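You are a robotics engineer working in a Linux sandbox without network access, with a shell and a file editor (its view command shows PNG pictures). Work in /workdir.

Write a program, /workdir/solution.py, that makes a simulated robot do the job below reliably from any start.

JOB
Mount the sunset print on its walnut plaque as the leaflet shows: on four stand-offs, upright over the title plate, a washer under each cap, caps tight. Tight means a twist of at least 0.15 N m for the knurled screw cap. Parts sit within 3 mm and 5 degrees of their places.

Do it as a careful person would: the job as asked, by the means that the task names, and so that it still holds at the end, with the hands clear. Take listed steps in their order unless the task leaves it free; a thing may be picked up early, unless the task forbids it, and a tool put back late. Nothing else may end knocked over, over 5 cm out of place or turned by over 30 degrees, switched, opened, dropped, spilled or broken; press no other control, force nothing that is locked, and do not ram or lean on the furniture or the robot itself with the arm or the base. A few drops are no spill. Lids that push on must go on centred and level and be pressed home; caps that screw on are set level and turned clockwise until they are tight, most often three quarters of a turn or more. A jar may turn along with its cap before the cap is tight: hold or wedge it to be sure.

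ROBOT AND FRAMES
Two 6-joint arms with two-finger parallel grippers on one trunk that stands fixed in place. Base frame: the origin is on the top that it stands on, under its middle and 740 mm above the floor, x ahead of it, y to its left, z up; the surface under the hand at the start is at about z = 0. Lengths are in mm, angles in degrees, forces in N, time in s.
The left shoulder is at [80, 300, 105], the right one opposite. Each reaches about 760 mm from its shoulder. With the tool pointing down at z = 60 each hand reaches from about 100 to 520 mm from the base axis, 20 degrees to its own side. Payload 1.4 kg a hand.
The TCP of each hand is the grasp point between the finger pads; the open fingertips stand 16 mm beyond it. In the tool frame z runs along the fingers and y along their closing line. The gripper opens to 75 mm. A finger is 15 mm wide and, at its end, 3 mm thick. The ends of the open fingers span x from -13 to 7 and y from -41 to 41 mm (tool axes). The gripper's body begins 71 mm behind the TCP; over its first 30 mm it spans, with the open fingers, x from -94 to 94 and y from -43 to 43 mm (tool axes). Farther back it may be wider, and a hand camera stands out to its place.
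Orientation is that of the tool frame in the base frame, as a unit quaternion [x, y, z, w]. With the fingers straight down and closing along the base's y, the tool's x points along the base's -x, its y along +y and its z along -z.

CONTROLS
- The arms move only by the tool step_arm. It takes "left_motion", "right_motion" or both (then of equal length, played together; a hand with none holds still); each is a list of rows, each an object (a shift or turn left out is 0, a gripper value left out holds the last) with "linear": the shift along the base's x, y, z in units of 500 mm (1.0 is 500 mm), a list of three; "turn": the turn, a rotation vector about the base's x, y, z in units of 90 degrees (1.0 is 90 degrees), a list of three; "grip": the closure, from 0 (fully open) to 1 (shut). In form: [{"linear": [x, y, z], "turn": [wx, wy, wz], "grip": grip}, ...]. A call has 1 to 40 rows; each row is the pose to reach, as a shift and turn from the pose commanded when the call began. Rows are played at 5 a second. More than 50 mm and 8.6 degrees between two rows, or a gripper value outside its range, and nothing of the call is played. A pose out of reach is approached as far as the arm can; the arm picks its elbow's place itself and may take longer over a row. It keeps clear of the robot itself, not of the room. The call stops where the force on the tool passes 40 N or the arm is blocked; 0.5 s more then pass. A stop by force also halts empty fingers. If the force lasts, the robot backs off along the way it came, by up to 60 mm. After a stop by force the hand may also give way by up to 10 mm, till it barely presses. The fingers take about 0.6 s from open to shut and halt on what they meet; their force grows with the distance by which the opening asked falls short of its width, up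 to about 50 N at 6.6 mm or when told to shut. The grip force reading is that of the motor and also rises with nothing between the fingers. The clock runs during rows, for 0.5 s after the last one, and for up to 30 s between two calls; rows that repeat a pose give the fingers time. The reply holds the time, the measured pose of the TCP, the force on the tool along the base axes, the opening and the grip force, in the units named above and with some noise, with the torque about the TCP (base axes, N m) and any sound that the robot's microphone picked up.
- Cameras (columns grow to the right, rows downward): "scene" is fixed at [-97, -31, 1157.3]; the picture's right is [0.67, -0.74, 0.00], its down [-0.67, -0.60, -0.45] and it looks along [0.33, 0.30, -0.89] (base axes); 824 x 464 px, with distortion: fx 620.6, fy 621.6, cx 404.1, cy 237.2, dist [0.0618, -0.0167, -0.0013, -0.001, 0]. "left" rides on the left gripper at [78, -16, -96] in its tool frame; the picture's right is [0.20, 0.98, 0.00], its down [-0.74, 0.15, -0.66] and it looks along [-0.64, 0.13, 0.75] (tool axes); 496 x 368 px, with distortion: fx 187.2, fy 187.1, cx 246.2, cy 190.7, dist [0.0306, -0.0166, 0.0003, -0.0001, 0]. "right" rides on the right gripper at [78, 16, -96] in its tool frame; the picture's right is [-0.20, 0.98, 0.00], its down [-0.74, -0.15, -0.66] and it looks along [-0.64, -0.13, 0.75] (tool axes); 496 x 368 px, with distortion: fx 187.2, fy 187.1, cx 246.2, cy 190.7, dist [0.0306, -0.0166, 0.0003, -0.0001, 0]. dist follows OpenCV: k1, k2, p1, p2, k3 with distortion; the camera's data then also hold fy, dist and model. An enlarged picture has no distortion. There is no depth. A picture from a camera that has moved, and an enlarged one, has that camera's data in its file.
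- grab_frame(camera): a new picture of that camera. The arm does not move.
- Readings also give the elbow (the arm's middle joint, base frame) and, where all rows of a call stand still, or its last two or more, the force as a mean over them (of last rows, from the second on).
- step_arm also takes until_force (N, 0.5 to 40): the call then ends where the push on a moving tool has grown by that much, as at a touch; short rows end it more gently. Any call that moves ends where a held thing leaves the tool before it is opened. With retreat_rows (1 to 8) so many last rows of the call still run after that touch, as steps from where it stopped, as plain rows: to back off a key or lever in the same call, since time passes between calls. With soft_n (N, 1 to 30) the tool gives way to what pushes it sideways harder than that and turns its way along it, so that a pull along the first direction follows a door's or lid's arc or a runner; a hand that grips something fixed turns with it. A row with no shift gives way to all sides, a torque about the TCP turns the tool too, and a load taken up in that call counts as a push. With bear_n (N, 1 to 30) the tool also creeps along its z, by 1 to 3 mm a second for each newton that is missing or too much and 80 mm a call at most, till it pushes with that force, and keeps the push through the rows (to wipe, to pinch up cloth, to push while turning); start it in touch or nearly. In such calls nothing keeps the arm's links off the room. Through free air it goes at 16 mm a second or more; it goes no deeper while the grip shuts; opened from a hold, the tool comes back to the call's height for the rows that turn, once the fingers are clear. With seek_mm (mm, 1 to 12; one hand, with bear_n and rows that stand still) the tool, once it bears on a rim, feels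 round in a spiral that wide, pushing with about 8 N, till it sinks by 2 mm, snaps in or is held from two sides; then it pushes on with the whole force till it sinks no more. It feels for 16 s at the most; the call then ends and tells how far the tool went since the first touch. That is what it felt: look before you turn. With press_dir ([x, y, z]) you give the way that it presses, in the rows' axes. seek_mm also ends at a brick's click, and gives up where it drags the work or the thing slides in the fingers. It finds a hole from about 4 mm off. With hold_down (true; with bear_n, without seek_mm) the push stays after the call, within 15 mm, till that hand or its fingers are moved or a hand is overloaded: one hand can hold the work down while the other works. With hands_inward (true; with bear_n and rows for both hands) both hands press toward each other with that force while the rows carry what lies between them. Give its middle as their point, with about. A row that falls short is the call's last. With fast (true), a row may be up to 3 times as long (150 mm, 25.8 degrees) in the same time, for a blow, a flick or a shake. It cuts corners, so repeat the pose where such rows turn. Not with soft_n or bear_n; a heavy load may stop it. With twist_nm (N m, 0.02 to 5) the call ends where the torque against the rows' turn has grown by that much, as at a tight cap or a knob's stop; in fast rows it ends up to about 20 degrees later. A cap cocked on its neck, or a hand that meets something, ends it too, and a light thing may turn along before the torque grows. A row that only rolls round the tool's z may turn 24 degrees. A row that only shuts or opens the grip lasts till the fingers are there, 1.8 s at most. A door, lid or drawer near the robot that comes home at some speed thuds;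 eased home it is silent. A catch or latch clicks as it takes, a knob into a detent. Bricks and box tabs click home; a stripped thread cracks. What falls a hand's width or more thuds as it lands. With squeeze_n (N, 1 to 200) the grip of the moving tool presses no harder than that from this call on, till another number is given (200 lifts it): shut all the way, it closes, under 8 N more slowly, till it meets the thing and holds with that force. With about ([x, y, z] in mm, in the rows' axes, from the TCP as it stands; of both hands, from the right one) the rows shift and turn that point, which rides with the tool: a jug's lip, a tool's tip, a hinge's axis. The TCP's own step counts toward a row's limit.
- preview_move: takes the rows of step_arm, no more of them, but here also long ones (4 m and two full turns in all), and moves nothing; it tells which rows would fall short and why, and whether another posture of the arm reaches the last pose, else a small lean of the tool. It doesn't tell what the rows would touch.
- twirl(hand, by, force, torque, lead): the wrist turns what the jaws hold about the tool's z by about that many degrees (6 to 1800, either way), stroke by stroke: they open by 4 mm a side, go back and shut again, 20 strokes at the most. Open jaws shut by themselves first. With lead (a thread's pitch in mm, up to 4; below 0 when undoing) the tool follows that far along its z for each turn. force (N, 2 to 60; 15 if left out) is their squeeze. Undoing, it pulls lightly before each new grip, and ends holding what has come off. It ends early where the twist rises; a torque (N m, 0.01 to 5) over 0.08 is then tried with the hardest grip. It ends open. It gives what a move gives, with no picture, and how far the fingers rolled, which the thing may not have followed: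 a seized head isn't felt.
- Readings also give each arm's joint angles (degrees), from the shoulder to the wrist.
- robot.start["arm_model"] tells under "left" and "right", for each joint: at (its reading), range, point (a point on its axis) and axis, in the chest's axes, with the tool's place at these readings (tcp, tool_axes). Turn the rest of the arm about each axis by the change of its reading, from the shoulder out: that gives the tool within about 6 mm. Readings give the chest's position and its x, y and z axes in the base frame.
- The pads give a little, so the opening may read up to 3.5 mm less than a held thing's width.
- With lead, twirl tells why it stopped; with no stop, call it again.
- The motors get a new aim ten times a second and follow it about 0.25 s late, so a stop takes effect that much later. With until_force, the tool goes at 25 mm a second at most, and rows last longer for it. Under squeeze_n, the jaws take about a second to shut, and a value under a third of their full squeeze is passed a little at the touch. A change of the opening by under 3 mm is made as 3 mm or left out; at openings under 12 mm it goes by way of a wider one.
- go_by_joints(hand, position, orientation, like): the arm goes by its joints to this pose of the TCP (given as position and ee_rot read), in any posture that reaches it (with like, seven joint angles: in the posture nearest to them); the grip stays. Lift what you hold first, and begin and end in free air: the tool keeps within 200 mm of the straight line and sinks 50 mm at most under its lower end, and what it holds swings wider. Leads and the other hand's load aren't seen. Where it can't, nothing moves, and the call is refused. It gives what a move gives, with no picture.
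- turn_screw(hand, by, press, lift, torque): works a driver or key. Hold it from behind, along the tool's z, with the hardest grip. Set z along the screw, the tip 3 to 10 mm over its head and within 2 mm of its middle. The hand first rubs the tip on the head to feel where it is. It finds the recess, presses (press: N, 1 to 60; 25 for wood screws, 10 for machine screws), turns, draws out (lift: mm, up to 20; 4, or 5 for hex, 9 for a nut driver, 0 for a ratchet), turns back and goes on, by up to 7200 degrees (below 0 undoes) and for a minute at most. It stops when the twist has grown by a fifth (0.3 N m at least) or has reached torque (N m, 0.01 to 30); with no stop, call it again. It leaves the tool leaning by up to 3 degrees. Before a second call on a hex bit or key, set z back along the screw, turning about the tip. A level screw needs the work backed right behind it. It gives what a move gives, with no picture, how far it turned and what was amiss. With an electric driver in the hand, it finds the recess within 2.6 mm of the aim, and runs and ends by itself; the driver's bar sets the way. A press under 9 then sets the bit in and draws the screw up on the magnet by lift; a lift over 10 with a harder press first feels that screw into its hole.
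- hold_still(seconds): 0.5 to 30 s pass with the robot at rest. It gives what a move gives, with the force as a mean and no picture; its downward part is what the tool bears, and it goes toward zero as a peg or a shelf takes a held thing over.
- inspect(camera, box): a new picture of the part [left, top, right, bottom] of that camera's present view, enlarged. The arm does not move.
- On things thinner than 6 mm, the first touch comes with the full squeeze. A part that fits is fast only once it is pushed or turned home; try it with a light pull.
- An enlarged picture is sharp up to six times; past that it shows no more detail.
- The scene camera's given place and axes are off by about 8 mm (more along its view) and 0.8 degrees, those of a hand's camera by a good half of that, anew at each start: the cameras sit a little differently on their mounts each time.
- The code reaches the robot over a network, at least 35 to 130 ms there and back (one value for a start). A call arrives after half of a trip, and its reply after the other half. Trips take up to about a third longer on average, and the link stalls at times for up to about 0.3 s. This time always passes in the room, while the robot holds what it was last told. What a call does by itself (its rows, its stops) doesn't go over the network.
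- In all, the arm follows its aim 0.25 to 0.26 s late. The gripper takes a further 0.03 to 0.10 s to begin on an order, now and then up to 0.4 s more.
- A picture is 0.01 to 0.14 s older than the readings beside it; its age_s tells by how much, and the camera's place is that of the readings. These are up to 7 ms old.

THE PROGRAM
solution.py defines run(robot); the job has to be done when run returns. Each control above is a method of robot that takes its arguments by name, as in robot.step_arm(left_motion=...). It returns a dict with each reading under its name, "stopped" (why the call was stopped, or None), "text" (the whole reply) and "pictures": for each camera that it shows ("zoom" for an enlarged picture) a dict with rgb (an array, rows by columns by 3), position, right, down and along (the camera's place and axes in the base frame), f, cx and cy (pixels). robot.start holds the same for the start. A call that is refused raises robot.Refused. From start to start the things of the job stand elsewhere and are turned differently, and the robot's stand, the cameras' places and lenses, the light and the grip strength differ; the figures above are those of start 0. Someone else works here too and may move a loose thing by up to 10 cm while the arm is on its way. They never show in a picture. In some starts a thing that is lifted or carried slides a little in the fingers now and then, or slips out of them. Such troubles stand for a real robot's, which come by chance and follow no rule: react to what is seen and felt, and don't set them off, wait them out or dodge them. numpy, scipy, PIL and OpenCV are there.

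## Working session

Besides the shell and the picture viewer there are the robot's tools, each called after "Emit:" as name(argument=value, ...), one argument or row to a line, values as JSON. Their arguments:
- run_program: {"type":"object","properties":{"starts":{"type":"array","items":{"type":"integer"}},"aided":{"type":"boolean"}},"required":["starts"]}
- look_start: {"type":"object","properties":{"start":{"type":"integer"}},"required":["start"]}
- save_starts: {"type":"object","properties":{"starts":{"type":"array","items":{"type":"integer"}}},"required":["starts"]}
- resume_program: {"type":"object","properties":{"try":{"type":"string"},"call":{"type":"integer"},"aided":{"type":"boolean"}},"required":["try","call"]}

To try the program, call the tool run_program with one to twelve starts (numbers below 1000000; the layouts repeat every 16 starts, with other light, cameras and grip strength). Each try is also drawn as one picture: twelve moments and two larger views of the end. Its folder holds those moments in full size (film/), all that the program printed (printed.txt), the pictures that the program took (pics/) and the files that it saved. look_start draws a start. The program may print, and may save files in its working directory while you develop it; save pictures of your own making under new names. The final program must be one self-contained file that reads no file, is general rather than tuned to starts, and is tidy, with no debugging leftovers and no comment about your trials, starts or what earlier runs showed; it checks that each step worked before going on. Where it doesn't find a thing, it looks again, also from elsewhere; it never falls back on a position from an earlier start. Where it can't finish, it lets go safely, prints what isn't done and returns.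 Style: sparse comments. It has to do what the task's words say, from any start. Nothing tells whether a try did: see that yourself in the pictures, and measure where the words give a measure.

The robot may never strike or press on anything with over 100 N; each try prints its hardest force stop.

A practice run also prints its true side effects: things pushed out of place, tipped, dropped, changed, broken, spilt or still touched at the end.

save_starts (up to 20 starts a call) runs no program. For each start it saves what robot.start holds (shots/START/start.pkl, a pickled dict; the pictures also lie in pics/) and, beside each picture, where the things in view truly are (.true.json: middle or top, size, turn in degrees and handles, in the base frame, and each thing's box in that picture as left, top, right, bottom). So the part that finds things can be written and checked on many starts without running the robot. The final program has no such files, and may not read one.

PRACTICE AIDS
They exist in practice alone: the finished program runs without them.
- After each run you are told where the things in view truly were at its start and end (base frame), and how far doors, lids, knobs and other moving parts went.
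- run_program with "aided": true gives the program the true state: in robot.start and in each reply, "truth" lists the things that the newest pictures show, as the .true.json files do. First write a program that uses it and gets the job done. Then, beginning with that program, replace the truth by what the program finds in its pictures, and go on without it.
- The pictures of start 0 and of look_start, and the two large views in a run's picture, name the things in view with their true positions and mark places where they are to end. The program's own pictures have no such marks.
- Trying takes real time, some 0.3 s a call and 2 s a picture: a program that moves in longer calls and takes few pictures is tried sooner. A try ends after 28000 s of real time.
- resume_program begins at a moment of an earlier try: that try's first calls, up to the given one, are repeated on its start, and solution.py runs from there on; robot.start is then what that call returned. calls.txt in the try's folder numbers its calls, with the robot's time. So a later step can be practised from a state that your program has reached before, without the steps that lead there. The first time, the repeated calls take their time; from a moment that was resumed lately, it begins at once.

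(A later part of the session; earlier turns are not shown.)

```bash
cd /workdir && ls && cat exp/full.py && cat build.sh && wc -l src/*.py solution.py && ls runs | tail -20
```

```text
__pycache__
aims.py
build.sh
col0.py
collect.py
dev.py
e.py
ed.py
err0.py
exp
fg0.py
fg1.py
fg2.py
fg3.py
kin_check.py
lagfit.py
last.sh
lay.py
lint.py
p1.py
p2.py
pics
pl0.py
pl1.py
plot.py
replay.py
res.sh
runs
selffit.py
sheet.py
shots
show.py
smoke.py
solution.py
src
src_020
src_022
src_023
src_024
start0
t.py
t1.py
t2.py
t3.py
t4.py
t5.py
t6.py
t7.py
tile.py
v
world.py
UNTIL=0;LIMIT=55
def main(r): real_run(r)
#!/bin/bash
cd /workdir
S=""; for m in kin cam edge things belief arm find parts room scene hands sheet caps job; do [ -f src/$m.py ] && S="$S src/$m.py"; done
if [ -n "$1" ]; then cat $S exp/base.py exp/$1.py > solution.py; else cat $S | grep -v '#D$' > solution.py; fi
python3 -m py_compile solution.py && wc -l solution.py
   297 src/arm.py
    58 src/belief.py
    89 src/cam.py
   104 src/caps.py
   134 src/edge.py
   149 src/find.py
   319 src/hands.py
    74 src/job.py
   124 src/kin.py
   139 src/parts.py
   170 src/room.py
   301 src/scene.py
   509 src/sheet.py
   169 src/things.py
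  2712 solution.py
  5348 total
023_start21
023_start23
023_start25
023_start26
023_start27
023_start28
023_start30
023_start31
024_start33
024_start34
024_start35
024_start37
024_start39
024_start40
024_start41
024_start42
024_start43
024_start44
024_start45
024_start46
```

```bash
cd /workdir && cat src/sheet.py
```

```text
DEPTH, GAP, TILTS, STEEP = 17., 22., (3., 6., 10., 14., 18., 24., 30.), 12.
SHEET = vec(*((x, y, z) for x in np.linspace(-1, 1, 7) * PRINT[0] for y in np.linspace(-1, 1, 5) * PRINT[1] for z in (-1, 0)))
FACE = vec(*((x, 0., z) for z in range(16, -30, -3) for x in np.linspace(.75 * (z - 25), 7, 6)))
PALM = vec(*((x, 0., -64.) for x in range(-96, 12, 8)), (55., 0., -90.), (85., 0., -80.))


class Pinch:
    """A way to hold the print by its faces. T is the tool's pose in the print's frame; away takes the fingers off it."""

    def __init__(self, arm, edge, offset, angle, flip):
        E, z, y = pose(rz(90 * edge)), rz(angle) @ vec(1, 0, 0), UP * flip
        tip = vec(DEPTH - PRINT[edge % 2], offset, -.5)
        self.arm, self.T, self.spot = arm, E @ pose(np.c_[np.cross(y, z), y, z], tip - 16 * z), app(E, tip - 8 * z)
        self.away = next(-d * E[:3, 0] for d in range(27, 200, 3)
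                         if not within(app(self.T, np.r_[FACE, PALM]) - d * E[:3, 0], PRINT, 9).any())
        self.fits = np.linalg.norm(self.away) < 40 and not within(app(self.T, PALM), PRINT, 8).any()
        self.cost, self.snags = (angle / 50) ** 2 + (offset / 70) ** 2 + .7 * (flip != arm.chain.sign), 0
        self.name = arm.side[0], edge, offset, angle, int(flip * arm.chain.sign)  #D


class Sheet(Thing):
    """The print as it rides on a carrier, an arm or the plaque. The belief keeps how it has shifted about a pivot."""
    weight, top = 2., 60.

    def __init__(self, at, carrier, T, pivot, sigma):
        self.belief, self.model, self.at, self.uses = carrier.belief, print_model, at, np.r_[at, carrier.at]
        self.carrier, self.T, self.pivot = carrier, T, pivot
        self.belief.reset(at, np.zeros(6), sigma)

    def held(self, x=None):
        return self.T @ moved(pose(p=self.pivot), (self.belief.x if x is None else x)[self.at]) @ pose(p=-self.pivot)

    def pose(self, x=None):
        return self.carrier.pose(x) @ self.held(x)

    def points(self):
        return app(self.held(), SHEET)

    def locate(self, view, guesses=()):
        """Learns from this picture, also trying these poses of the print. Tells whether it was found."""
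        fit = max((self.measure(view, None, P) for P in (None, *guesses)), key=lambda fit: fit.hits() * fit.share())
        print(f'      sheet {fit.share():.2f} {fit.hits()}', gap(fit.T, self.pose()))  #D
        return self.accept(fit)


class Lie:
    """The print at P on a support of some size, over whose far edge it tips when lifted at a spot."""

    def __init__(self, P, support=None, size=HOLES[2]):
        self.P, self.support, self.size = P, P if support is None else support, size

    def hinge(self, spot):
        """That edge, as a pose with x away from the spot; None if the print would tip over a corner."""
        middle = app(inv(self.support), self.P[:3, 3])
        way = (middle - app(inv(self.support) @ self.P, spot))[:2]
        reach = (np.sign(way) * self.size[:2] - middle[:2]) / (way + 1e-9)
        k = int(np.where(reach > 0, reach, np.inf).argmin())
        if abs(middle[:2] + way * reach[k])[1 - k] > self.size[1 - k] - 8:
            return None
        return self.support @ pose(rz(90 * k + 180 * (way[k] < 0))) @ pose(p=(self.size[k], 0, middle[2] - 1))

    def tool(self, pinch, tilt, lift=90., T=None):
        """The pose of a tool that holds the print, tipped by tilt, as T; or its edge, with the print tipped only by lift."""
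        H = self.hinge(pinch.spot)
        held, now = (H @ pose(ry(a)) @ inv(H) @ self.P for a in (tilt, min(lift, tilt)))
        return shifted(held @ (pinch.T if T is None else T), app(now, pinch.spot) - app(held, pinch.spot))

    def stations(self, pinch, tilt, T=None):
        """Tool poses: holding the tipped print, round the edge of the lying one, and drawn back from that."""
        flat = self.tool(pinch, tilt, 0., T)
        return self.tool(pinch, tilt, T=T), flat, shifted(flat, self.P[:3, :3] @ pinch.away)

    def play(self, tool):
        """How far the open fingers stay from the print's faces."""
        T = inv(self.P) @ tool
        sides = [(app(T, FACE + (0, s * GAP / 2, 0)) + .5 * UP) * (1, 1, s * np.sign(T[2, 1])) for s in (-1, 1)]
        return min(P[within(P, PRINT, 3), 2].min(initial=9.) for P in sides)


class Push:
    """A way to shove the print on the tips of the studs: the back of a finger meets its rim as the gripper opens."""
    NARROW, BACK, SPREAD = 14., vec(-2., 2.8, 10.), np.linalg.norm(HOLES[0])

    def __init__(self, edge, place):
        self.way = rz(90 * edge)[:, 0]
        self.spot = rz(90 * edge) @ vec(-PRINT[edge % 2], place * PRINT[1 - edge % 2], -.5)
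        twist = np.linalg.pinv(np.c_[np.eye(2), np.cross(UP, self.spot)[:2] / self.SPREAD]) @ self.way[:2]
        self.shifts = twist[:2] + twist[2] * np.cross(UP, HOLES)[:, :2] / self.SPREAD
        self.name = edge, round(float(place), 2)  #D

    def reach(self, misses):
        """How far to push so that the holes miss their studs least, and by how much that lessens the misses."""
        misses = misses[:, :2]
        d = max(0., -(misses * self.shifts).sum() / (self.shifts ** 2).sum())
        return d, (np.linalg.norm(misses) - np.linalg.norm(misses + d * self.shifts)) / 2

    def tool(self, P, hand, lean):
        """The pose from which to push; hand tells which finger does it."""
        R = down(heading(P[:3, :3] @ self.way) - 90 * hand, lean)
        return pose(R, app(P, self.spot) - R @ ((self.BACK + (0., self.NARROW / 2 + 5., 0.)) * (1, hand, 1)))

    def opening(self, P, tool):
        """The opening at which the finger meets the rim."""
        return 2 * (abs(app(inv(tool) @ P, self.spot)[1]) - self.BACK[1])


class Mounting:
    """Brings the print from its rest onto the studs, if need be from hand to hand."""
    SLIP, WIDE, TIPS, FALL = vec(6., 6., .5, 1.5, 1.5, 3.), 38., STUDS[0, 2] + 1., SEAT[2] - STUDS[0, 2] - 1.
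    THREADINGS = vec((0, 0, 0, 0), (1, 1, 1, 1), *(np.roll((1, 1, 0, 0), k) for k in range(4)))

    def __init__(self, scene):
        self.scene, self.at = scene, scene.belief.add(np.zeros(6), np.ones(6))
        self.pinch, self.retreat, self.perched, self.lost, self.searches, self.empty = None, None, None, False, 0, {}
        self.pinches = [pinch for arm in scene.arms for edge in range(4)
                        for offset in ((-55, -28, 0, 28, 55) if edge % 2 else (-20, 0, 20)) for angle in range(-60, 61, 15)
                        for flip in (1, -1) if (pinch := Pinch(arm, edge, offset, angle, flip)).fits]
        self.pushes = [Push(edge, place) for edge in range(4) for place in np.linspace(-.84, .84, 7)]
        fists = np.array([app(pinch.T, FIST[:, :3]) for pinch in self.pinches])
        sides, bearings = np.array([(pinch.arm.chain.sign, heading(pinch.T[:3, 2])) for pinch in self.pinches]).T
        apart = np.array([(np.linalg.norm(fists[:, :, None] - fist, axis=-1) - FIST[:, 3:] - FIST[:, 3]).min((1, 2)) for fist in fists])
        skew = np.abs(wrap((bearings - bearings[:, None]) * sides - 100))
        cost = 1.5 + (np.maximum(skew - 25, 0) / 30) ** 2 + (np.maximum(35 - apart, 0) / 20) ** 2
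        self.passing = np.where((sides != sides[:, None]) & (apart > 10) & (skew < 66), cost, np.inf)

    def step(self):
        """Does what comes next. Tells whether the print is mounted."""
        arm = self.scene.holder()
        if self.scene.mounted:
            return True
        if self.lost:
            self.find()
        elif self.perched:
            self.nudge()
        elif arm is None:
            self.take()
        else:
            meeting = self.next_meeting()
            self.hand_over(*meeting) if meeting else self.lay(arm)
        return False

    def holds(self, arm):
        """The print is too thin to show in the opening, but the motor presses harder on it than on nothing."""
        return arm.squeeze > 1.15 * self.empty[arm]

    def recover(self):
        if self.retreat:
            self.withdraw()
            self.lost = self.scene.holder() is None
        arm = self.scene.holder()
        if arm and not self.holds(arm):
            self.scene.stray, arm.hold, self.lost = pose(p=(*arm.hold.pose()[:2, 3], PRINT[2])), None, True
        elif arm:
            self.pinch.snags += 1
        self.scene.recover()

    def give_up(self):
        """Lays the print where that is easiest."""
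        if arm := self.scene.holder():
            rest = self.scene.rest
            lies = [self.on_studs()] + [Lie(pose(rz(yaw), rest[:3, 3] + PRINT[2] * UP), rest, REST) for yaw in range(0, 360, 15)]
            self.scene.hand_room(arm)
            lie = min(lies, key=lambda lie: self.effort(self.pinch, lie)[0])
            self.lower(arm, lie, self.carry(arm, lie))

    def on_studs(self):
        return Lie(self.scene.plaque.pose() @ pose(p=vec(*SEAT[:2], self.TIPS - 2.)))

    def lying(self):
        scene = self.scene
        return Lie(scene.print.pose(), scene.rest, REST) if scene.stray is None else Lie(scene.stray)

    def effort(self, pinch, lie):
        """The cost of making or giving up this pinch, and the tilt that it takes."""
        best, arm = (np.inf, None), pinch.arm
        if lie.hinge(pinch.spot) is None or np.linalg.norm(app(lie.P @ pinch.T, Chain.HAND) - arm.chain.base) > 620:
            return best
        for tilt in TILTS:
            if (cost := (tilt / 14) ** 2) < best[0]:
                held, flat, back = lie.stations(pinch, tilt)
                tools = flat, back, held, moved(flat, gap(back, flat) / 2), shifted(held, 25 * UP), shifted(back, 25 * UP)
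                if (cost := cost + self.scene.strain(arm, tools, GAP, 2.5)) < best[0]:
                    cost += (max(0., 6 - lie.play(flat)) / 1.5) ** 2 + (max(0., abs(arm.solve(held)[4]) - 60) / 20) ** 2
                    best = min(best, (cost, tilt), key=lambda b: b[0])
        return best

    def efforts(self, lie):
        out = []
        for arm in self.scene.arms:
            self.scene.hand_room(arm)
            out += [self.effort(pinch, lie)[0] for pinch in self.pinches if pinch.arm is arm]
        return np.array(out)

    def tilt(self, pinch, lie):
        self.scene.hand_room(pinch.arm)
        tilt = self.effort(pinch, lie)[1]
        if tilt is None:
            raise Setback('there is no room to hold the print there')
        return tilt

    def prospects(self):
        """For each pinch, the cost of laying the print on the studs from it, and of making it and all that must follow."""
        own, snags = np.array([(pinch.cost, pinch.snags) for pinch in self.pinches]).T
        end = 1.5 * self.efforts(self.on_studs()) + 2 * snags
        whole = own + 2 * snags + end
        for _ in range(3):
            whole = own + 2 * snags + np.minimum(end, (self.passing + whole).min(1))
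        return end, whole

    def first_pinch(self):
        costs = self.efforts(self.lying()) + self.prospects()[1]
        print('print plan', self.pinches[costs.argmin()].name, f'{costs.min():.1f}')  #D
        if not np.isfinite(costs.min()):
            raise Setback('the print cannot be grasped where it lies')
        return self.pinches[costs.argmin()]

    def next_meeting(self):
        """The other hand's pinch and the print's pose for a hand-over; None if the print is better laid down as it is held."""
        (end, whole), now = self.prospects(), self.pinches.index(self.pinch)
        onward, best = self.passing[now] + whole, (end[now], None)
        for k in np.argsort(onward)[:40]:
            if onward[k] < best[0]:
                cost, P = self.meeting(self.pinches[k])
                best = min(best, (onward[k] + max(0., cost - 2.), (self.pinches[k], P)), key=lambda b: b[0])
        print('  onward', f'{end[now]:.1f} {onward.min():.1f} {best[0]:.1f}', best[1] and (best[1][0].name, best[1][1][:3, 3], round(heading(best[1][1][:3, 0]))))  #D
        return best[1]

    def meeting(self, taking):
        """The best place to hold the print level for this pinch of the other hand, with its cost."""
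        scene, pair, places, best = self.scene, (self.pinch, taking), [], (np.inf, None)
        grips, between = (inv(self.pinch.arm.hold.held()), taking.T), heading(self.pinch.T[:3, 2] + taking.T[:3, 2])
        for x, y, z, yaw in itertools.product(range(220, 461, 60), range(-180, 181, 60), (130, 210), range(-45, 46, 15)):
            P = pose(rz(yaw - between), (x, y, z))
            qs = [pinch.arm.solve(P @ T) for pinch, T in zip(pair, grips)]
            room = [pinch.arm.chain.room(q) for pinch, q in zip(pair, qs)]
            if min(room) > 6:
                places.append((sum((max(0., abs(q[4]) - 45) / 25) ** 2 + (max(0., 18 - r) / 12) ** 2 for q, r in zip(qs, room))
                               + abs(y) / 400 + (x + z) / 600, P, qs))
        for cost, P, qs in sorted(places, key=lambda place: place[0]):
            for pinch, T, other, q in zip(pair, grips, pair[::-1], qs[::-1]):
                if cost < best[0]:
                    scene.hand_room(pinch.arm)
                    cost += np.inf if scene.room.distance(np.pad(app(P, SHEET), ((0, 0), (0, 1)))).min() < 35 else 0.
                    scene.room.balls = arm_balls(other.arm, q)
                    cost += scene.strain(pinch.arm, [P @ shifted(T, n * pinch.away) for n in (0, 1, 2)], self.WIDE, 6.)
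            best = min(best, (cost, P), key=lambda b: b[0])
        return best

    def confirm(self, arm):
        """Looks whether the print lies as believed. If not, its rest may have been moved with it."""
        scene, before = self.scene, self.scene.print.pose()
        wide, far = arm.look(), scene.overhead.zoom(before[:3, 3], 420)
        fits = [scene.print.watch(view) for view in (far, wide)]
        print('  print seen', [fit and (round(fit.share(), 2), int(fit.hits())) for fit in fits], gap(scene.print.pose(), before))  #D
        if not any(fits):
            self.lost = not scene.print.find([scene.overhead.look(), wide])
            scene.rest = scene.print.pose() @ inv(before) @ scene.rest
            raise Setback('the print is not where it was')

    def ready(self, arm, T, width):
        """Goes to this pose, and feels there what it is to hold nothing."""
        self.scene.travel(arm, leaning(arm, T), width)
        arm.grip(0., 7, squeeze_n=200)
        self.empty[arm] = arm.squeeze
        arm.grip(width, 3)

    def shut(self, pinch):
        arm = pinch.arm
        arm.grip(0., 7)
        print(f'  shut {arm.width:.1f} {arm.squeeze:.0f}/{self.empty[arm]:.0f}', arm.aim - arm.q, arm.force)  #D
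        if not self.holds(arm):
            raise Setback('the fingers missed the print')
        arm.hold, self.pinch, self.retreat = Sheet(self.at, arm, inv(pinch.T), pinch.spot, self.SLIP), pinch, None
        pinch.snags -= 1

    def take(self):
        scene, pinch = self.scene, self.first_pinch()
        arm, tilt = pinch.arm, self.tilt(pinch, self.lying())
        pinch.snags += .5
        scene.park(scene.other(arm))
        self.ready(arm, shifted(self.lying().stations(pinch, tilt)[2], 45 * UP), GAP)
        if scene.stray is None:
            self.confirm(arm)
        held, flat, back = self.lying().stations(pinch, tilt)
        lifted = [self.lying().tool(pinch, tilt, lift) for lift in np.arange(STEEP, 31., 6.)]
        pinch.snags += .5
        arm.slide(back, within=2.)
        self.retreat = arm, GAP, flat, back
        arm.slide(flat, within=2.)
        arm.slide(lifted[0], within=3.)
        self.shut(pinch)
        scene.stray, scene.things = None, [thing for thing in scene.things if thing is not scene.print]
        arm.follow([q for a, b in zip(lifted, lifted[1:] + [shifted(held, 30 * UP)]) for q in arm.straight(b, a) or [None]], 12.)
        self.feel(arm)

    def feel(self, arm):
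        if not self.holds(arm):
            raise Setback('the print has left the fingers')

    def measure(self, arm):
        """Has the other hand's camera find how the print sits in the fingers. Tells whether it also saw the plaque."""
        scene, sheet = self.scene, arm.hold
        self.feel(arm)
        for doubts in (.3, 1.5, 1.5):
            view = scene.regard([scene.other(arm)], app(sheet.pose(), SHEET), 280.).zoom(sheet.pose()[:3, 3], 420)
            view = view.covered(arm_hulls(arm, arm.q, arm.width))
            scene.belief.loosen(self.at, doubts * self.SLIP)
            seen = self.follow_plaque(view, sheet, 15.)
            found = sheet.locate(view, [sheet.pose() @ pose(rz(turn), sheet.pivot) @ pose(p=-sheet.pivot) for turn in (6, -6, 13, -13, 24, -24)])
            arm.robot.stash('sheet', view, P=sheet.pose(), plaque=scene.plaque.pose(), stack=list(scene.stack))  #D
            print('    sheet', found, sheet.belief.x[self.at])  #D
            if found:
                break
        return seen

    def follow_plaque(self, view, sheet, margin):
        """Learns where the plaque is from what the print leaves to be seen of it. Tells whether that was enough."""
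        scene, before = self.scene, self.scene.plaque.pose()
        scene.belief.loosen(scene.plaque.at, NUDGE)
        fit = scene.follow(scene.plaque, view.covered([app(sheet.pose(), SHEET * (1 + margin / PRINT * (1, 1, 0)))]))
        print('    plaque', fit and (round(fit.share(), 2), int(fit.hits())), gap(scene.plaque.pose(), before))  #D
        return fit is not None

    def hand_over(self, taking, P):
        scene, giving = self.scene, self.pinch
        giver, taker = giving.arm, taking.arm
        taking.snags += 1
        scene.park(taker)
        scene.travel(giver, giver.solve(P @ inv(giver.hold.held())))
        self.measure(giver)
        flat, back = (giver.hold.pose() @ shifted(taking.T, n * taking.away) for n in (0, 2))
        self.ready(taker, back, self.WIDE)
        self.retreat = taker, self.WIDE, flat, back
        taker.slide(flat, within=2.)
        away = giver.hold.pose()[:3, :3] @ giving.away
        self.shut(taking)
        self.retreat = giver, self.WIDE, giver.tool(), shifted(giver.tool(), 2 * away)
        self.withdraw()
        scene.park(giver)
        self.feel(taker)

    def withdraw(self):
        """Opens the fingers that are round the print's edge and takes them away."""
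        (arm, width, flat, back), self.retreat = self.retreat, None
        arm.hold = None
        arm.grip(width, 3)
        arm.slide(flat, 5., within=2.5)
        arm.slide(back, 8.)
        arm.rise(45., 20.)

    def carry(self, arm, lie):
        """Takes the print over the place where it is to lie. Gives its tilt."""
        tilt = self.tilt(self.pinch, lie)
        T = lie.tool(self.pinch, tilt, T=inv(arm.hold.held()))
        self.scene.travel(arm, next((q for h in (35, 25, 15) if arm.chain.room(q := arm.solve(shifted(T, h * UP))) > 1), None))
        return tilt

    def lower(self, arm, lie, tilt):
        """Lays the print down. The fingers stay shut while it is so steep that it would slide."""
        T = inv(arm.hold.held())
        held, flat, back = lie.stations(self.pinch, tilt, T)
        arm.slide(shifted(held, 9 * UP), within=1.5)
        for lift in np.arange(max(tilt, STEEP), STEEP - 1, -6.):
            arm.slide(lie.tool(self.pinch, tilt, lift, T), 6.)
        self.retreat, self.scene.stray, self.lost = (arm, GAP, flat, back), lie.P, True
        self.withdraw()

    def lay(self, arm):
        """Lays the print on the tips of the studs, its holes as near to them as can be."""
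        scene, before = self.scene, self.scene.plaque.pose()
        scene.park(scene.other(arm))
        tilt = self.carry(arm, self.on_studs())
        seen = self.measure(arm)
        if not self.follow_plaque(arm.look(), arm.hold, 4.) and not seen:
            scene.find_plaque(arm)
        print('  lay tilt', tilt, gap(scene.plaque.pose(), before))  #D
        if stride(scene.plaque.pose(), before) > 15:
            raise Setback('the plaque is not where it was')
        scene.park(scene.other(arm))
        self.feel(arm)
        self.lower(arm, self.on_studs(), tilt)
        self.perch(pose(p=vec(*SEAT[:2], self.TIPS)))

    def perch(self, T):
        """Takes a first look at the print on the studs."""
        self.perched = Sheet(self.at, self.scene.plaque, T, np.zeros(3), np.ones(6))
        self.review(6.)

    def review(self, shift):
        """Looks from above whether the print has dropped onto the stand-offs, still rests on studs, or has left them."""
        scene, sheet, self.lost = self.scene, self.perched, True
        for _ in range(3):
            view = scene.regard(scene.arms, app(sheet.pose(), SHEET), 260.).zoom(sheet.pose()[:3, 3], 400)
            if self.follow_plaque(view, sheet, 3. + shift):
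                break
        self.observe(view, shift)
        off = self.misses()
        if self.dropped() and np.abs(off[:, :2]).max() < 3:
            scene.mounted, scene.stack, scene.stray, self.perched = True, [SEAT[2]] * 4, None, None
        elif not within(app(inv(sheet.held()), STUDS), PRINT, 1.).all():
            self.perched = None

    def observe(self, view, shift=0.):
        """Finds how the print lies, which may have shifted so far. Each hole is on the tip of its stud, or round its foot."""
        scene, sheet, guesses, self.lost = self.scene, self.perched, [], True
        if shift:
            scene.belief.loosen(self.at, (shift, shift, 6., 4., 3., shift / 2))
            level = pose(rz(heading(sheet.pose()[:3, 0])), (*sheet.pose()[:2, 3], 0.))
            lies = [(np.eye(3), self.TIPS), (np.eye(3), SEAT[2])] + [(R(s * a), 45.7) for R, a in ((rx, 6.5), (ry, 3.7)) for s in (-1, 1)]
            guesses = [level @ pose(R, z * UP) for R, z in lies]
        if not sheet.locate(view, guesses):
            scene.robot.stash('seated', view, P=sheet.pose(), plaque=scene.plaque.pose(), stack=list(self.scene.stack))  #D
            raise Setback('the print is not where it was')
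        print('  holes', self.misses().round(1).tolist())  #D
        through = min(self.THREADINGS, key=lambda t: np.abs(self.misses()[:, 2] - t * self.FALL).max())
        if shift and np.abs(self.misses()[:, 2] - through * self.FALL).max() < 4.5:
            noise = np.diag(np.c_[np.where(through, 1.2, 99.)[:, None] * (1, 1), [.3] * 4].ravel() ** 2)
            scene.belief.learn(lambda x: (self.misses(x) - np.outer(through, self.FALL * UP)).ravel(), self.at, noise)
            print('  holes', self.misses().round(1).tolist(), through)  #D
        scene.robot.stash('seated', view, P=sheet.pose(), plaque=scene.plaque.pose(), stack=list(self.scene.stack))  #D
        scene.stray, self.lost = sheet.pose(), False

    def dropped(self):
        return self.misses()[:, 2].max() < .7 * self.FALL

    def misses(self, x=None):
        return app(self.perched.held(x), HOLES) - STUDS - UP

    def best_push(self):
        """The push that does most for its cost: push, arm, finger and lean."""
        scene, P, best = self.scene, self.perched.pose(), (np.inf,)
        gains = {push: push.reach(self.misses()) for push in self.pushes}
        most = max(.01, *(gain for _, gain in gains.values()))
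        for arm in scene.arms:
            scene.hand_room(arm)
            for (push, (d, gain)), hand, lean in itertools.product(gains.items(), (1, -1), (0., 12., -12., 24., -24.)):
                T = push.tool(P, hand, lean)
                cost = 5 * (1 - gain / most) + (lean / 24) ** 2 + .7 * (arm in scene.parked) - T[:3, 0] @ (T[:3, 3] - P[:3, 3]) / 110
                if gain > 0 and cost < best[0]:
                    cost += scene.strain(arm, [T, shifted(T, 25 * UP)], Push.NARROW + 10 + 2 * d)
                    best = min(best, (cost, push, arm, hand, lean), key=lambda b: b[0])
        if best[0] == np.inf:
            self.perched = None
            raise Setback('the print cannot be pushed into place')
        return best[1:]

    def nudge(self):
        """Shoves the print a little toward where its holes meet the studs."""
        scene, sheet = self.scene, self.perched
        push, arm, hand, lean = self.best_push()
        print('push', push.name, arm.side, hand, lean, np.round(push.reach(self.misses()), 1))  #D
        scene.park(scene.other(arm))
        scene.travel(arm, arm.solve(shifted(push.tool(sheet.pose(), hand, lean), 25 * UP)), Push.NARROW)
        for height in (12., 0.):
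            self.observe(arm.look())
            arm.slide(shifted(push.tool(sheet.pose(), hand, lean), height * UP), 6., within=1.5)
        self.observe(arm.look(), .5)
        short, heights = 0., self.misses()[:, 2]
        for n in range(3):
            d = push.reach(self.misses())[0]
            if self.dropped() or n and (d < .7 or short > 1.5 or np.abs(self.misses()[:, 2] - heights).max() > 5):
                break
            width = push.opening(sheet.pose(), arm.tool()) + 2 * (max(d, .8) + short)
            arm.widen(width)
            arm.grip(Push.NARROW, 2)
            self.observe(arm.look(), d / 2 + 1.)
            short = max(-2., (width - push.opening(sheet.pose(), arm.tool())) / 2)
            print(f'  pushed {d:.1f} at {width:.1f} short {short:.1f}', arm.aim - arm.q)  #D
        arm.rise(25.)
        self.review(2.)

    def find(self):
        """Searches for the print, which may lie anyhow: where it was last, and then all over the table."""
        scene, best, self.perched = self.scene, None, None
        scene.things = [thing for thing in scene.things if thing is not scene.print]
        (x, y), arms, views = self.lying().P[:2, 3], scene.arms, []
        self.searches += 1
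        if self.searches > 1:
            (x, y, _), _ = matches(scene.search() + [scene.overhead.look()], print_pattern, 40., count=1)[0]
        for distance in (330., 260.):
            arm = scene.regard(arms, SHEET + (x, y, 40.), distance)
            arms, views = [arm], views + [arm.look()]
            (x, y, yaw), score = matches(views, print_pattern, 40., count=1)[0]
            print('  pattern', x, y, yaw, score)  #D
            if score < .25:
                raise Setback('the print is not to be seen')
        for view, thing in itertools.product(views, scene.things):
            scene.follow(thing, view)
        for view in views:
            arm.place(view)
        for z, lean in itertools.product((41., 22., 55.), (vec(0, 0, 0), *(15 * circle(4)))):
            T = pose(rz(yaw) @ rotv(lean), views[0].on_plane(views[0].project(vec(x, y, 40.)), z))
            fit = track(views, print_model, T, doubt((15., 15., 15.), 10.), (24, 14, 8, 4, 2))
            best = fit if best is None or fit.hits() > best.hits() else best
        print(f'  found print {best.share():.2f} {best.hits()}', best.T[:3, 3], best.T[:3, 2])  #D
        for view in views: arm.robot.stash('sheet', view, P=best.T, plaque=None)  #D
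        if best.share() < .65 or best.hits() < 100:
            raise Setback('the print is not to be seen')
        self.lost, self.searches, scene.stray, P = False, 0, best.T, best.T
        if np.abs(app(inv(scene.plaque.pose()) @ P, HOLES) - STUDS).max() < 18:
            self.perch(inv(scene.plaque.pose()) @ P)
        elif P[2, 2] > .998 and abs(P[2, 3] - PRINT[2]) < 4 and not within(app(inv(scene.plaque.pose()), P[:3, 3]), PLAQUE):
            scene.stray = None
            scene.belief.reset(scene.print.at, (*P[:2, 3], heading(P[:3, 0])), (2., 2., 1.))
            scene.things.append(scene.print)
            if not within(app(inv(scene.rest), P[:3, 3]), REST):
                scene.rest = pose(scene.rest[:3, :3], (*P[:2, 3], 0.))
```

```bash
cd /workdir && cat src/scene.py src/job.py src/caps.py
```

```text
class Overhead:
    """The fixed camera."""

    def __init__(self, robot, belief, arms):
        self.robot, self.belief, self.arms = robot, belief, arms
        self.at = belief.add(np.zeros(6), np.r_[[9.] * 3, [.8] * 3])
        self.given = View(robot.start['pictures']['scene'])

    def camera(self, view=None, x=None):
        return moved(self.given.T, (self.belief.x if x is None else x)[self.at])

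    def shake(self, view):
        return np.r_[[.1] * 3, [.005] * 3]

    def place(self, view):
        view.T = self.camera()

    def picture(self, name, **args):
        pic, = getattr(self.robot, name)(camera='scene', **args)['pictures'].values()
        view = View(pic, self.given.gain)
        view.source = self
        self.place(view)
        return view.covered([hull for arm in self.arms for hull in arm_hulls(arm, arm.q, arm.width)])

    def look(self):
        return self.picture('grab_frame')

    def zoom(self, point, span):
        return self.picture('inspect', box=self.given.box(app(inv(self.camera()), point), span))


class Part:
    """A small part as last seen: its middle, and how often and how well it has shown as each kind."""

    def __init__(self, middle):
        self.middle, self.axis, self.votes, self.weight = middle, UP, {}, 0.
        self.examined, self.snags = False, 0

    @property
    def kind(self):
        return max(self.votes, key=self.votes.get)

    def post(self):
        leans = abs(self.axis[2]) < .97
        return *self.middle[:2], 11. + 3 * leans, self.middle[2] + max(self.kind.height / 2, 11 * leans)


class Scene:
    """Both arms, and what they have seen."""

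    def __init__(self, robot):
        self.robot, self.belief, self.room = robot, Belief(), Room()
        self.left, self.right = self.arms = [Arm(robot, side, self.belief) for side in ('left', 'right')]
        self.overhead = Overhead(robot, self.belief, self.arms)
        self.plaque = Thing(self.belief, self.plaque_model, self.plaque_pattern, 0., PLAQUE[2])
        self.board = Thing(self.belief, board_model, board_pattern, 0., BOARD[2])
        self.print = Thing(self.belief, print_model, print_pattern, PRINT[2], PRINT[2])
        self.things = [self.plaque, self.board, self.print]
        self.stack, self.mounted, self.rest, self.stray = [PLAQUE[2]] * 4, False, None, None
        self.parts, self.views, self.parked = [], {arm: [arm.wide] for arm in self.arms}, set()
        self.searches = 0
        self.chart()

    def plaque_model(self, eye, view):
        return plaque_model(eye, view, self.stack, self.mounted)

    def plaque_pattern(self, P):
        return plaque_pattern(P, self.mounted)

    def other(self, arm):
        return self.right if arm is self.left else self.left

    def holder(self):
        return next((arm for arm in self.arms if arm.hold), None)

    def stud(self, k):
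        return app(self.plaque.pose(), STUDS[k])

    def pins(self):
        return app(self.board.pose(), [(x, y, 0.) for x in (-78, -26, 26, 78) for y in (-58, 58)])

    def stacks(self):
        """The posts that the parts on the studs make."""
        return [(*self.stud(k)[:2], 11., z) for k, z in enumerate(self.stack) if z > PLAQUE[2]]

    def furnish(self, arm=None, spare=None, idle=True):
        """Tells the room what stands in it, but for what stands at the spare place."""
        blocks, posts = [], [(*a.chain.base[:2], 50., 450.) for a in self.arms if a is not arm]
        if self.plaque.known:
            blocks.append((self.plaque.pose(), PLAQUE, -1.))
            posts += [(*self.stud(k)[:2], 3., STUDS[k, 2]) for k in range(4)] + self.stacks()
        if self.mounted:
            blocks.append((self.plaque.pose() @ pose(p=SEAT), PRINT - UP, -1.))
        if self.board.known:
            blocks.append((self.board.pose(), BOARD, -1.))
            posts += [(*p[:2], 3., 21.) for p in self.pins()]
        if self.rest is not None:
            blocks.append((self.rest, REST + (3., 3., 0.), -1.))
        if self.print.known and self.print in self.things:
            blocks.append((self.print.pose(), PRINT, -1.))
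        if self.stray is not None:
            level = pose(rz(heading(self.stray[:3, 0])), (*self.stray[:2, 3], 0.))
            blocks.append((level, vec(*PRINT[:2], app(self.stray, SHEET)[:, 2].max()), -1.))
        posts += [part.post() for part in self.parts]
        other = self.other(arm)
        self.room.balls = arm_balls(other, other.q, other.hold) if arm and idle else []
        self.room.blocks = blocks
        self.room.posts = [p for p in posts if spare is None or math.dist(p[:2], spare[:2]) > 5]

    def hand_room(self, arm):
        """Furnishes the room for a hand that may touch the print."""
        self.furnish(arm, idle=False)
        self.room.blocks = [block for block in self.room.blocks if block[1][0] != PRINT[0]]

    def chart(self):
        self.furnish()
        self.room.chart([view for views in self.views.values() for view in views])

    def support(self, p):
        """The height of what lies under this point."""
        self.furnish()
        return max([size[2] for T, size, _ in self.room.blocks if within(app(inv(T), p), size)], default=0.)

    def strain(self, arm, tools, width, least=1.):
        """A cost for coming near to joint limits and things in these poses; infinite if they can't be taken."""
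        path = []
        for T in tools:
            path.append(arm.solve(T))
            if arm.chain.room(path[-1]) < 3:
                return np.inf
        room, clear = min(map(arm.chain.room, path)), self.room.clearance(arm, path, width).min()
        return np.inf if clear < least else (max(0., 9 - room) / 5) ** 2 + (max(0., 7 - clear) / 4) ** 2

    def travel(self, arm, goal, width=None):
        width = arm.width if width is None else width
        self.furnish(arm)
        path = None if goal is None else self.room.route(arm, arm.q, goal, max(width, arm.width))
        if path is None:
            raise Setback('no clear path')
        self.parked.discard(arm)
        arm.follow(path, **({} if arm.hold else {'grip': width}))
        if np.abs(arm.q - goal).max() > 4:
            print('  astray', arm.q - goal)  #D
            arm.settle()
            arm.follow([goal])

    def park(self, arm):
        """Folds the arm away to its own side."""
        away = -arm.chain.sign
        for bearing in (75., 50., 25., 0.) * (arm not in self.parked):
            goal = vec(bearing * away, -10., 98., 80., 0., 60. * away)
            self.furnish(arm)
            if self.room.clearance(arm, [goal], arm.width, arm.hold)[0] > 20 * (bearing > 0):
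                self.travel(arm, goal)
                self.parked.add(arm)
                break

    def survey(self, arm, bearings=(5, -25, -55, 0, 32, 60), reach=330):
        """Sweeps the hand's camera over the table, from the middle outward as far as the wall allows."""
        away, views = -arm.chain.sign, []
        for bearing in bearings:
            if bearing:
                bearing *= away
                goal = leaning(arm, pose(down(bearing - 90 * away, -25), rz(bearing) @ vec(reach, 0, 40) + arm.chain.base))
                self.furnish(arm)
                width = arm.width if arm.hold else 0.
                if goal is None or self.room.clearance(arm, [goal], width, arm.hold)[0] < 12:
                    continue
                self.travel(arm, goal, width)
                views.append(arm.look())
            if bearing * away >= 0 and len(views) > 1:
                self.take_in(arm, views)
        self.take_in(arm, views)
        self.list_parts(views)
        self.chart()
        return views

    def search(self, arms=None):
        """Surveys the table again, each time from other places."""
        self.searches += 1
        print('search', self.searches)  #D
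        aside, reach = ((0, 330), (12, 270), (-12, 390))[self.searches % 3]
        for arm in self.arms:
            self.lift(arm)
        views = []
        for arm in arms or self.arms:
            self.park(self.other(arm))
            views += self.survey(arm, [bearing + aside for bearing in (5, -25, -55, 32, 60)], reach)
        return views

    def regard(self, arms, points, distance):
        """Takes a hand's camera to a new place from which it looks down on these points, if it can from this far. Gives its arm."""
        best = np.inf, None, None
        for arm in arms:
            other, view, eye = self.other(arm), arm.wide.bare(), (arm.tool() @ arm.lens())[:3, 3]
            hulls = arm_hulls(other, other.q, other.width) if other.hold else []
            self.furnish(arm, idle=other.hold)
            for far, lean, yaw in itertools.product((1., 1.3, 1.7, 2.2, 2.8), (-20., 0., 20., 35.), range(0, 360, 20)):
                if (cost := 4 * math.log(far) + lean / 20 + .7 * (arm in self.parked)) < best[0]:
                    T = pose(down(yaw, lean), points.mean(0)) @ pose(p=-app(arm.lens(), far * distance * unit(vec(0., -.35, 1.))))
                    q, view.T = arm.solve(T), T @ arm.lens()
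                    if arm.chain.room(q) > 6:
                        cost += np.abs(q - arm.q).max() / 150 + 3 * math.exp(-(math.dist(view.T[:3, 3], eye) / 70) ** 2)
                        if cost < best[0] and self.room.clearance(arm, [q], arm.width)[0] > 15:
                            shown = view.covered(hulls + [app(T, hull) for hull in hand_hulls(arm.width)]).clear(view.project(points))
                            best = min(best, (cost + 6 * (1 - shown.mean()), arm, q, far, lean, yaw, shown.mean()), key=lambda b: b[0])
        _, arm, goal = best[:3]
        if arm is None:
            raise Setback('there is no place to look from')
        print('  regard', arm.side, np.round([best[0], *best[3:]], 2))  #D
        if not self.other(arm).hold:
            self.park(self.other(arm))
        self.travel(arm, goal)
        return arm

    def find_plaque(self, arm):
        if not self.plaque.find([self.overhead.look(), arm.wide]):
            self.search([a for a in self.arms if not isinstance(a.hold, Sheet)])

    def sight(self, arm, k):
        """Learns where the hand stands to this stud. Gives a close picture of the stud."""
        before = self.stud(k)
        self.belief.loosen(self.plaque.at, NUDGE)
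        wide, close = arm.look(), arm.zoom(before - 6 * UP, 90)
        fit = self.follow(self.plaque, wide, close)
        print('    plaque', fit and (round(fit.share(), 2), int(fit.hits())), self.stud(k) - before, self.belief.x[arm.at[21:]])  #D
        if fit is None:
            arm.robot.stash('lost', wide, plaque=self.plaque.pose(), stack=list(self.stack), mounted=self.mounted)  #D
            self.find_plaque(arm)
        if fit is None or np.linalg.norm(self.stud(k) - before) > 8:
            raise Setback('the plaque is not where it was')
        arm.place(close)
        return close

    def lift(self, arm):
        """Takes a hand that is down among the things out of them."""
        if arm not in self.parked and arm.tool()[2, 3] < 70:
            if not arm.hold and arm.width > 16:
                arm.grip(max(arm.width, OPEN), 3)
            arm.rise(35.)

    def recover(self):
        """Lifts the hands clear after a setback, and looks for a part that has left the fingers."""
        for arm in self.arms:
            lost = isinstance(arm.hold, Hold) and arm.width < arm.hold.kind.radius
            if lost:
                arm.hold = None
            self.lift(arm)
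            if lost:
                self.search([arm])

    def take_in(self, arm, views):
        fresh = [view for view in views if view not in self.views[arm]]
        if len(self.views[arm]) == 1:
            arm.find_fingers(self.views[arm] + views)
        self.views[arm] += fresh
        for thing in self.things:
            if thing.known:
                for view in sorted(fresh, key=thing.shown, reverse=True):
                    self.follow(thing, view)
            elif fresh:
                thing.find(views)
        self.chart()

    def follow(self, thing, view, close=None):
        """Learns from a picture where a thing lies, also if it has been moved. Gives the fit or None."""
        view.source.place(view)
        fit = thing.watch(view, close)
        if fit is None and thing.shown(view) > 45:
            before = thing.pose()  #D
            if thing.find([view]):
                print('  found anew', thing.top, gap(thing.pose(), before))  #D
                return thing.watch(view, close)
        return fit

    def list_parts(self, views):
        """Adds the loose parts that these pictures show."""
        for view in views:
            view.source.place(view)
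            view = view.covered([np.r_[r * circle(8) + (x, y, PLAQUE[2]), r * circle(8) + (x, y, z)]
                                 for x, y, r, z in self.stacks()])
            for kind, px, score, weight, _ in discs(view):
                top = view.on_plane(px, 17.)
                middle = view.on_plane(px, self.ground(kind, top) + kind.height) - UP * kind.height / 2
                on_base = any(within(middle - arm.chain.base, vec(45., 105.)) for arm in self.arms)
                if score < .7 or on_base or middle[0] > self.room.front(middle[1]) + 10:
                    continue
                part = next((p for p in self.parts if np.linalg.norm((p.middle - middle)[:2]) < 15), None)
                if part is None:
                    self.parts.append(part := Part(middle))
                part.votes[kind] = part.votes.get(kind, 0.) + score ** 4 * math.sqrt(weight)
                if weight * score > part.weight:
                    part.middle, part.weight = middle, weight * score
        self.parts = [part for part in self.parts if max(part.votes.values()) > .2]

    def ground(self, kind, p):
        """The height at which a part would rest here."""
        pinned = kind is WASHER and self.board.known and np.linalg.norm((self.pins() - p)[:, :2], axis=1).min() < 9
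        return 17. if pinned else self.support(p)


class Survey:
    """Finds the plaque, the print, the board and the small parts."""

    def __init__(self, scene):
        self.scene, self.todo = scene, list(scene.arms)

    def step(self):
        scene = self.scene
        if self.todo:
            scene.survey(self.todo[0])
            scene.park(self.todo.pop(0))
            return False
        if not (scene.plaque.known and scene.print.known):
            scene.search()
            raise Setback('the plaque or the print is not to be seen')
        scene.rest = shifted(scene.print.pose(), -PRINT[2] * UP)
        view = scene.overhead.look()
        for thing in sorted(scene.things, key=lambda thing: -thing.known * thing.shown(view)):
            if thing.known:
                fit = thing.watch(view)
                print('  overhead', thing.top, scene.belief.x[thing.at], fit and (round(fit.share(), 2), int(fit.hits())))  #D
        print('  parts', [(p.kind.name[0], *p.middle[:2].round().astype(int).tolist(), round(float(max(p.votes.values())), 1)) for p in scene.parts], 'wall', scene.room.wall)  #D
        return True

    def recover(self):
        self.scene.recover()

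    def give_up(self):
        pass


def carry_out(stage, setbacks=10):
    """Runs a stage to its end. Gives the last setback if it cannot be finished."""
    trouble, last = False, 'too many tries'
    for _ in range(60):
        try:
            if trouble:
                trouble = False
                stage.recover()
            stage.scene.robot.checkpoint(type(stage).__name__, STATE)  #D
            if stage.step():
                return None
        except (Setback, stage.scene.robot.Refused) as why:
            trouble, last, setbacks = True, why, setbacks - 1
            print('SETBACK', why, traceback.extract_tb(why.__traceback__)[1:][-3:] and [f.name for f in traceback.extract_tb(why.__traceback__)[1:]])  #D
            if setbacks < 0:
                break
    return last


def finish(scene, stages):
    global STATE  #D
    STATE = scene, stages  #D
    while stages and not (why := carry_out(stages[0][1])):
        stages.pop(0)
        if len(stages) < UNTIL: return  #D
    if stages:
        print(f'Not done: {", ".join(name for name, _ in stages)} ({why}).')
        with contextlib.suppress(Setback, scene.robot.Refused):
            stages[0][1].recover()
        with contextlib.suppress(Setback, scene.robot.Refused):
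            stages[0][1].give_up()
    for arm in scene.arms:
        with contextlib.suppress(Setback, scene.robot.Refused):
            scene.lift(arm)
            scene.park(arm)


def run(robot):
    scene = Scene(robot)
    finish(scene, [('finding the parts', Survey(scene)), ('the stand-offs', Hardware(scene, BARREL)),
                   ('the print', Mounting(scene)), ('the washers', Hardware(scene, WASHER)), ('the caps', Caps(scene))])


class Caps(Hardware):
    """Sets the caps on the studs and screws them down."""
    ENTERED, START, HOME, THREAD, FIRM = 2.4, 52.6, 49., 1340., .36

    def __init__(self, scene):
        super().__init__(scene, CAP)
        self.turned, self.first, self.stalls, self.tried = 0., None, 0, []

    def release(self, arm, k):
        self.turned, self.first, self.stalls, self.tried = 0., None, 0, []
        self.scene.stack[k] = self.START - CAP.height / 2
        super().release(arm, k)

    def around(self, k, yaw, lean=0., z=51.5):
        R = down(yaw, lean)
        return pose(R, vec(*self.scene.stud(k)[:2], z) - R @ PAD)

    def arc(self, arm, k, lean):
        """The longest run of yaws, clockwise, through which this arm can turn the cap."""
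        self.scene.furnish(arm, self.scene.stud(k), idle=False)
        best, run, roll = [], [], None
        for yaw in range(720, 0, -10):
            T = self.around(k, yaw, lean)
            if self.scene.strain(arm, [T], OPEN, 4.) > 1.2:
                run = []
                continue
            roll, last = arm.solve(T)[5], roll
            run = (run if run and abs(roll - last) < 40 else []) + [yaw]
            best = max(best, run, key=len)
        spare = max(0, len(best) - 21) // 2
        return best[spare:spare + 21]

    def swing(self, arm, k, lean, start, end, z, pace, **options):
        """Turns the hand about the stud."""
        yaws = np.linspace(start, end, int(abs(end - start) / 2.5) + 2)
        arm.follow([arm.solve(self.around(k, yaw, lean, z)) for yaw in yaws], pace, **options)

    def stroke(self, arm, k, lean, start, end):
        """Grips the cap, turns it and goes back: fast with a grip that would slip, near the end slowly. Tells whether it is tight."""
        slow = self.turned + start - end > self.THREAD - 250
        arm.grip(0., 5, squeeze_n=200 if slow else 35)
        if abs(arm.width + 1 - 2 * CAP.radius) > 3:
            raise Setback('the fingers missed the cap')
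        try:
            self.swing(arm, k, lean, start, end, 50., 34. if slow else 85., twist_nm=.2, fast=not slow)
            resisted = arm.torque[2] > .2
        except Stopped:
            resisted = True
        turned = (start - heading(-arm.tool()[:3, 0]) + 30) % 360 - 30
        print(f'  stroke {slow} {resisted} w {arm.width:.1f} turned {turned:.0f} of {self.turned:.0f}', arm.aim - arm.q, arm.force, arm.torque, app(arm.tool(), PAD) - self.scene.stud(k))  #D
        self.turned += turned
        tight = resisted and arm.width > CAP.radius and self.withstands(arm, k, lean, start - turned)
        arm.grip(OPEN, 3)
        if resisted:
            arm.settle()
        self.swing(arm, k, lean, start - turned, start, 51.5, 85., fast=True)
        return tight

    def withstands(self, arm, k, lean, yaw):
        """Twists on in small steps with the hardest grip, till the wrist bears well over the twist that is asked or the fingers slip."""
        arm.grip(0., 2, squeeze_n=200)
        most, self.stalls = 0., self.stalls + 1
        for ahead in range(2, 21, 2):
            arm.follow([arm.solve(self.around(k, yaw - ahead, lean, 50.))])
            print(f'   twist {ahead} {wrap(yaw - heading(-arm.tool()[:3, 0])):.1f} {arm.torque[2]:.2f}')  #D
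            most = max(most, arm.torque[2])
            if most > self.FIRM or ahead > 5 and arm.torque[2] < max(.13, most - .08):
                break
        return most > max(.23, self.FIRM - .04 * self.stalls)

    def level(self, arm, k):
        z = self.height(arm, k, self.scene.sight(arm, k), self.START - 3.6 * min(1., self.turned / self.THREAD), (.6, .6, 3.))
        self.first = self.first or z
        return z

    def check(self, arm, k):
        """Turns the cap until it is tight and has come down."""
        scene = self.scene
        ways = [(arm, lean, self.arc(arm, k, lean)) for arm in scene.arms for lean in (0., 12., -12.)]
        arm, lean, yaws = max(ways, key=lambda w: min(len(w[2]), 15) - abs(w[1]) / 3 - 2 * (w[0] in scene.parked) - 4 * self.tried.count(w[:2]))
        self.tried.append((arm, lean))
        print('tighten', k, arm.side, lean, yaws[:1], len(yaws))  #D
        if len(yaws) < 4:
            raise Setback('there is no room to turn a cap')
        scene.park(scene.other(arm))
        scene.travel(arm, leaning(arm, self.around(k, yaws[0], lean, 85.)), OPEN)
        seen, self.first = self.level(arm, k), self.first
        for z in (66., 51.5):
            arm.slide(self.around(k, yaws[0], lean, z), 6., within=1.5)
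        if self.level(arm, k) is None and seen is None:
            self.missing(arm, k, SEAT[2] + WASHER.height)
        for n in itertools.count(1):
            if self.turned > 2 * self.THREAD or n > 40:
                raise Setback('a cap does not get tight')
            tight = self.stroke(arm, k, lean, yaws[0], yaws[-1])
            if tight or n % 4 == 0:
                z = self.level(arm, k)
                if tight and z and (z < self.first - 2 or z < self.HOME + 1.5):
                    break
            arm.slide(self.around(k, yaws[0], lean), within=2.)
        scene.stack[k] = self.HOME + CAP.height / 2
        arm.rise(30.)
```

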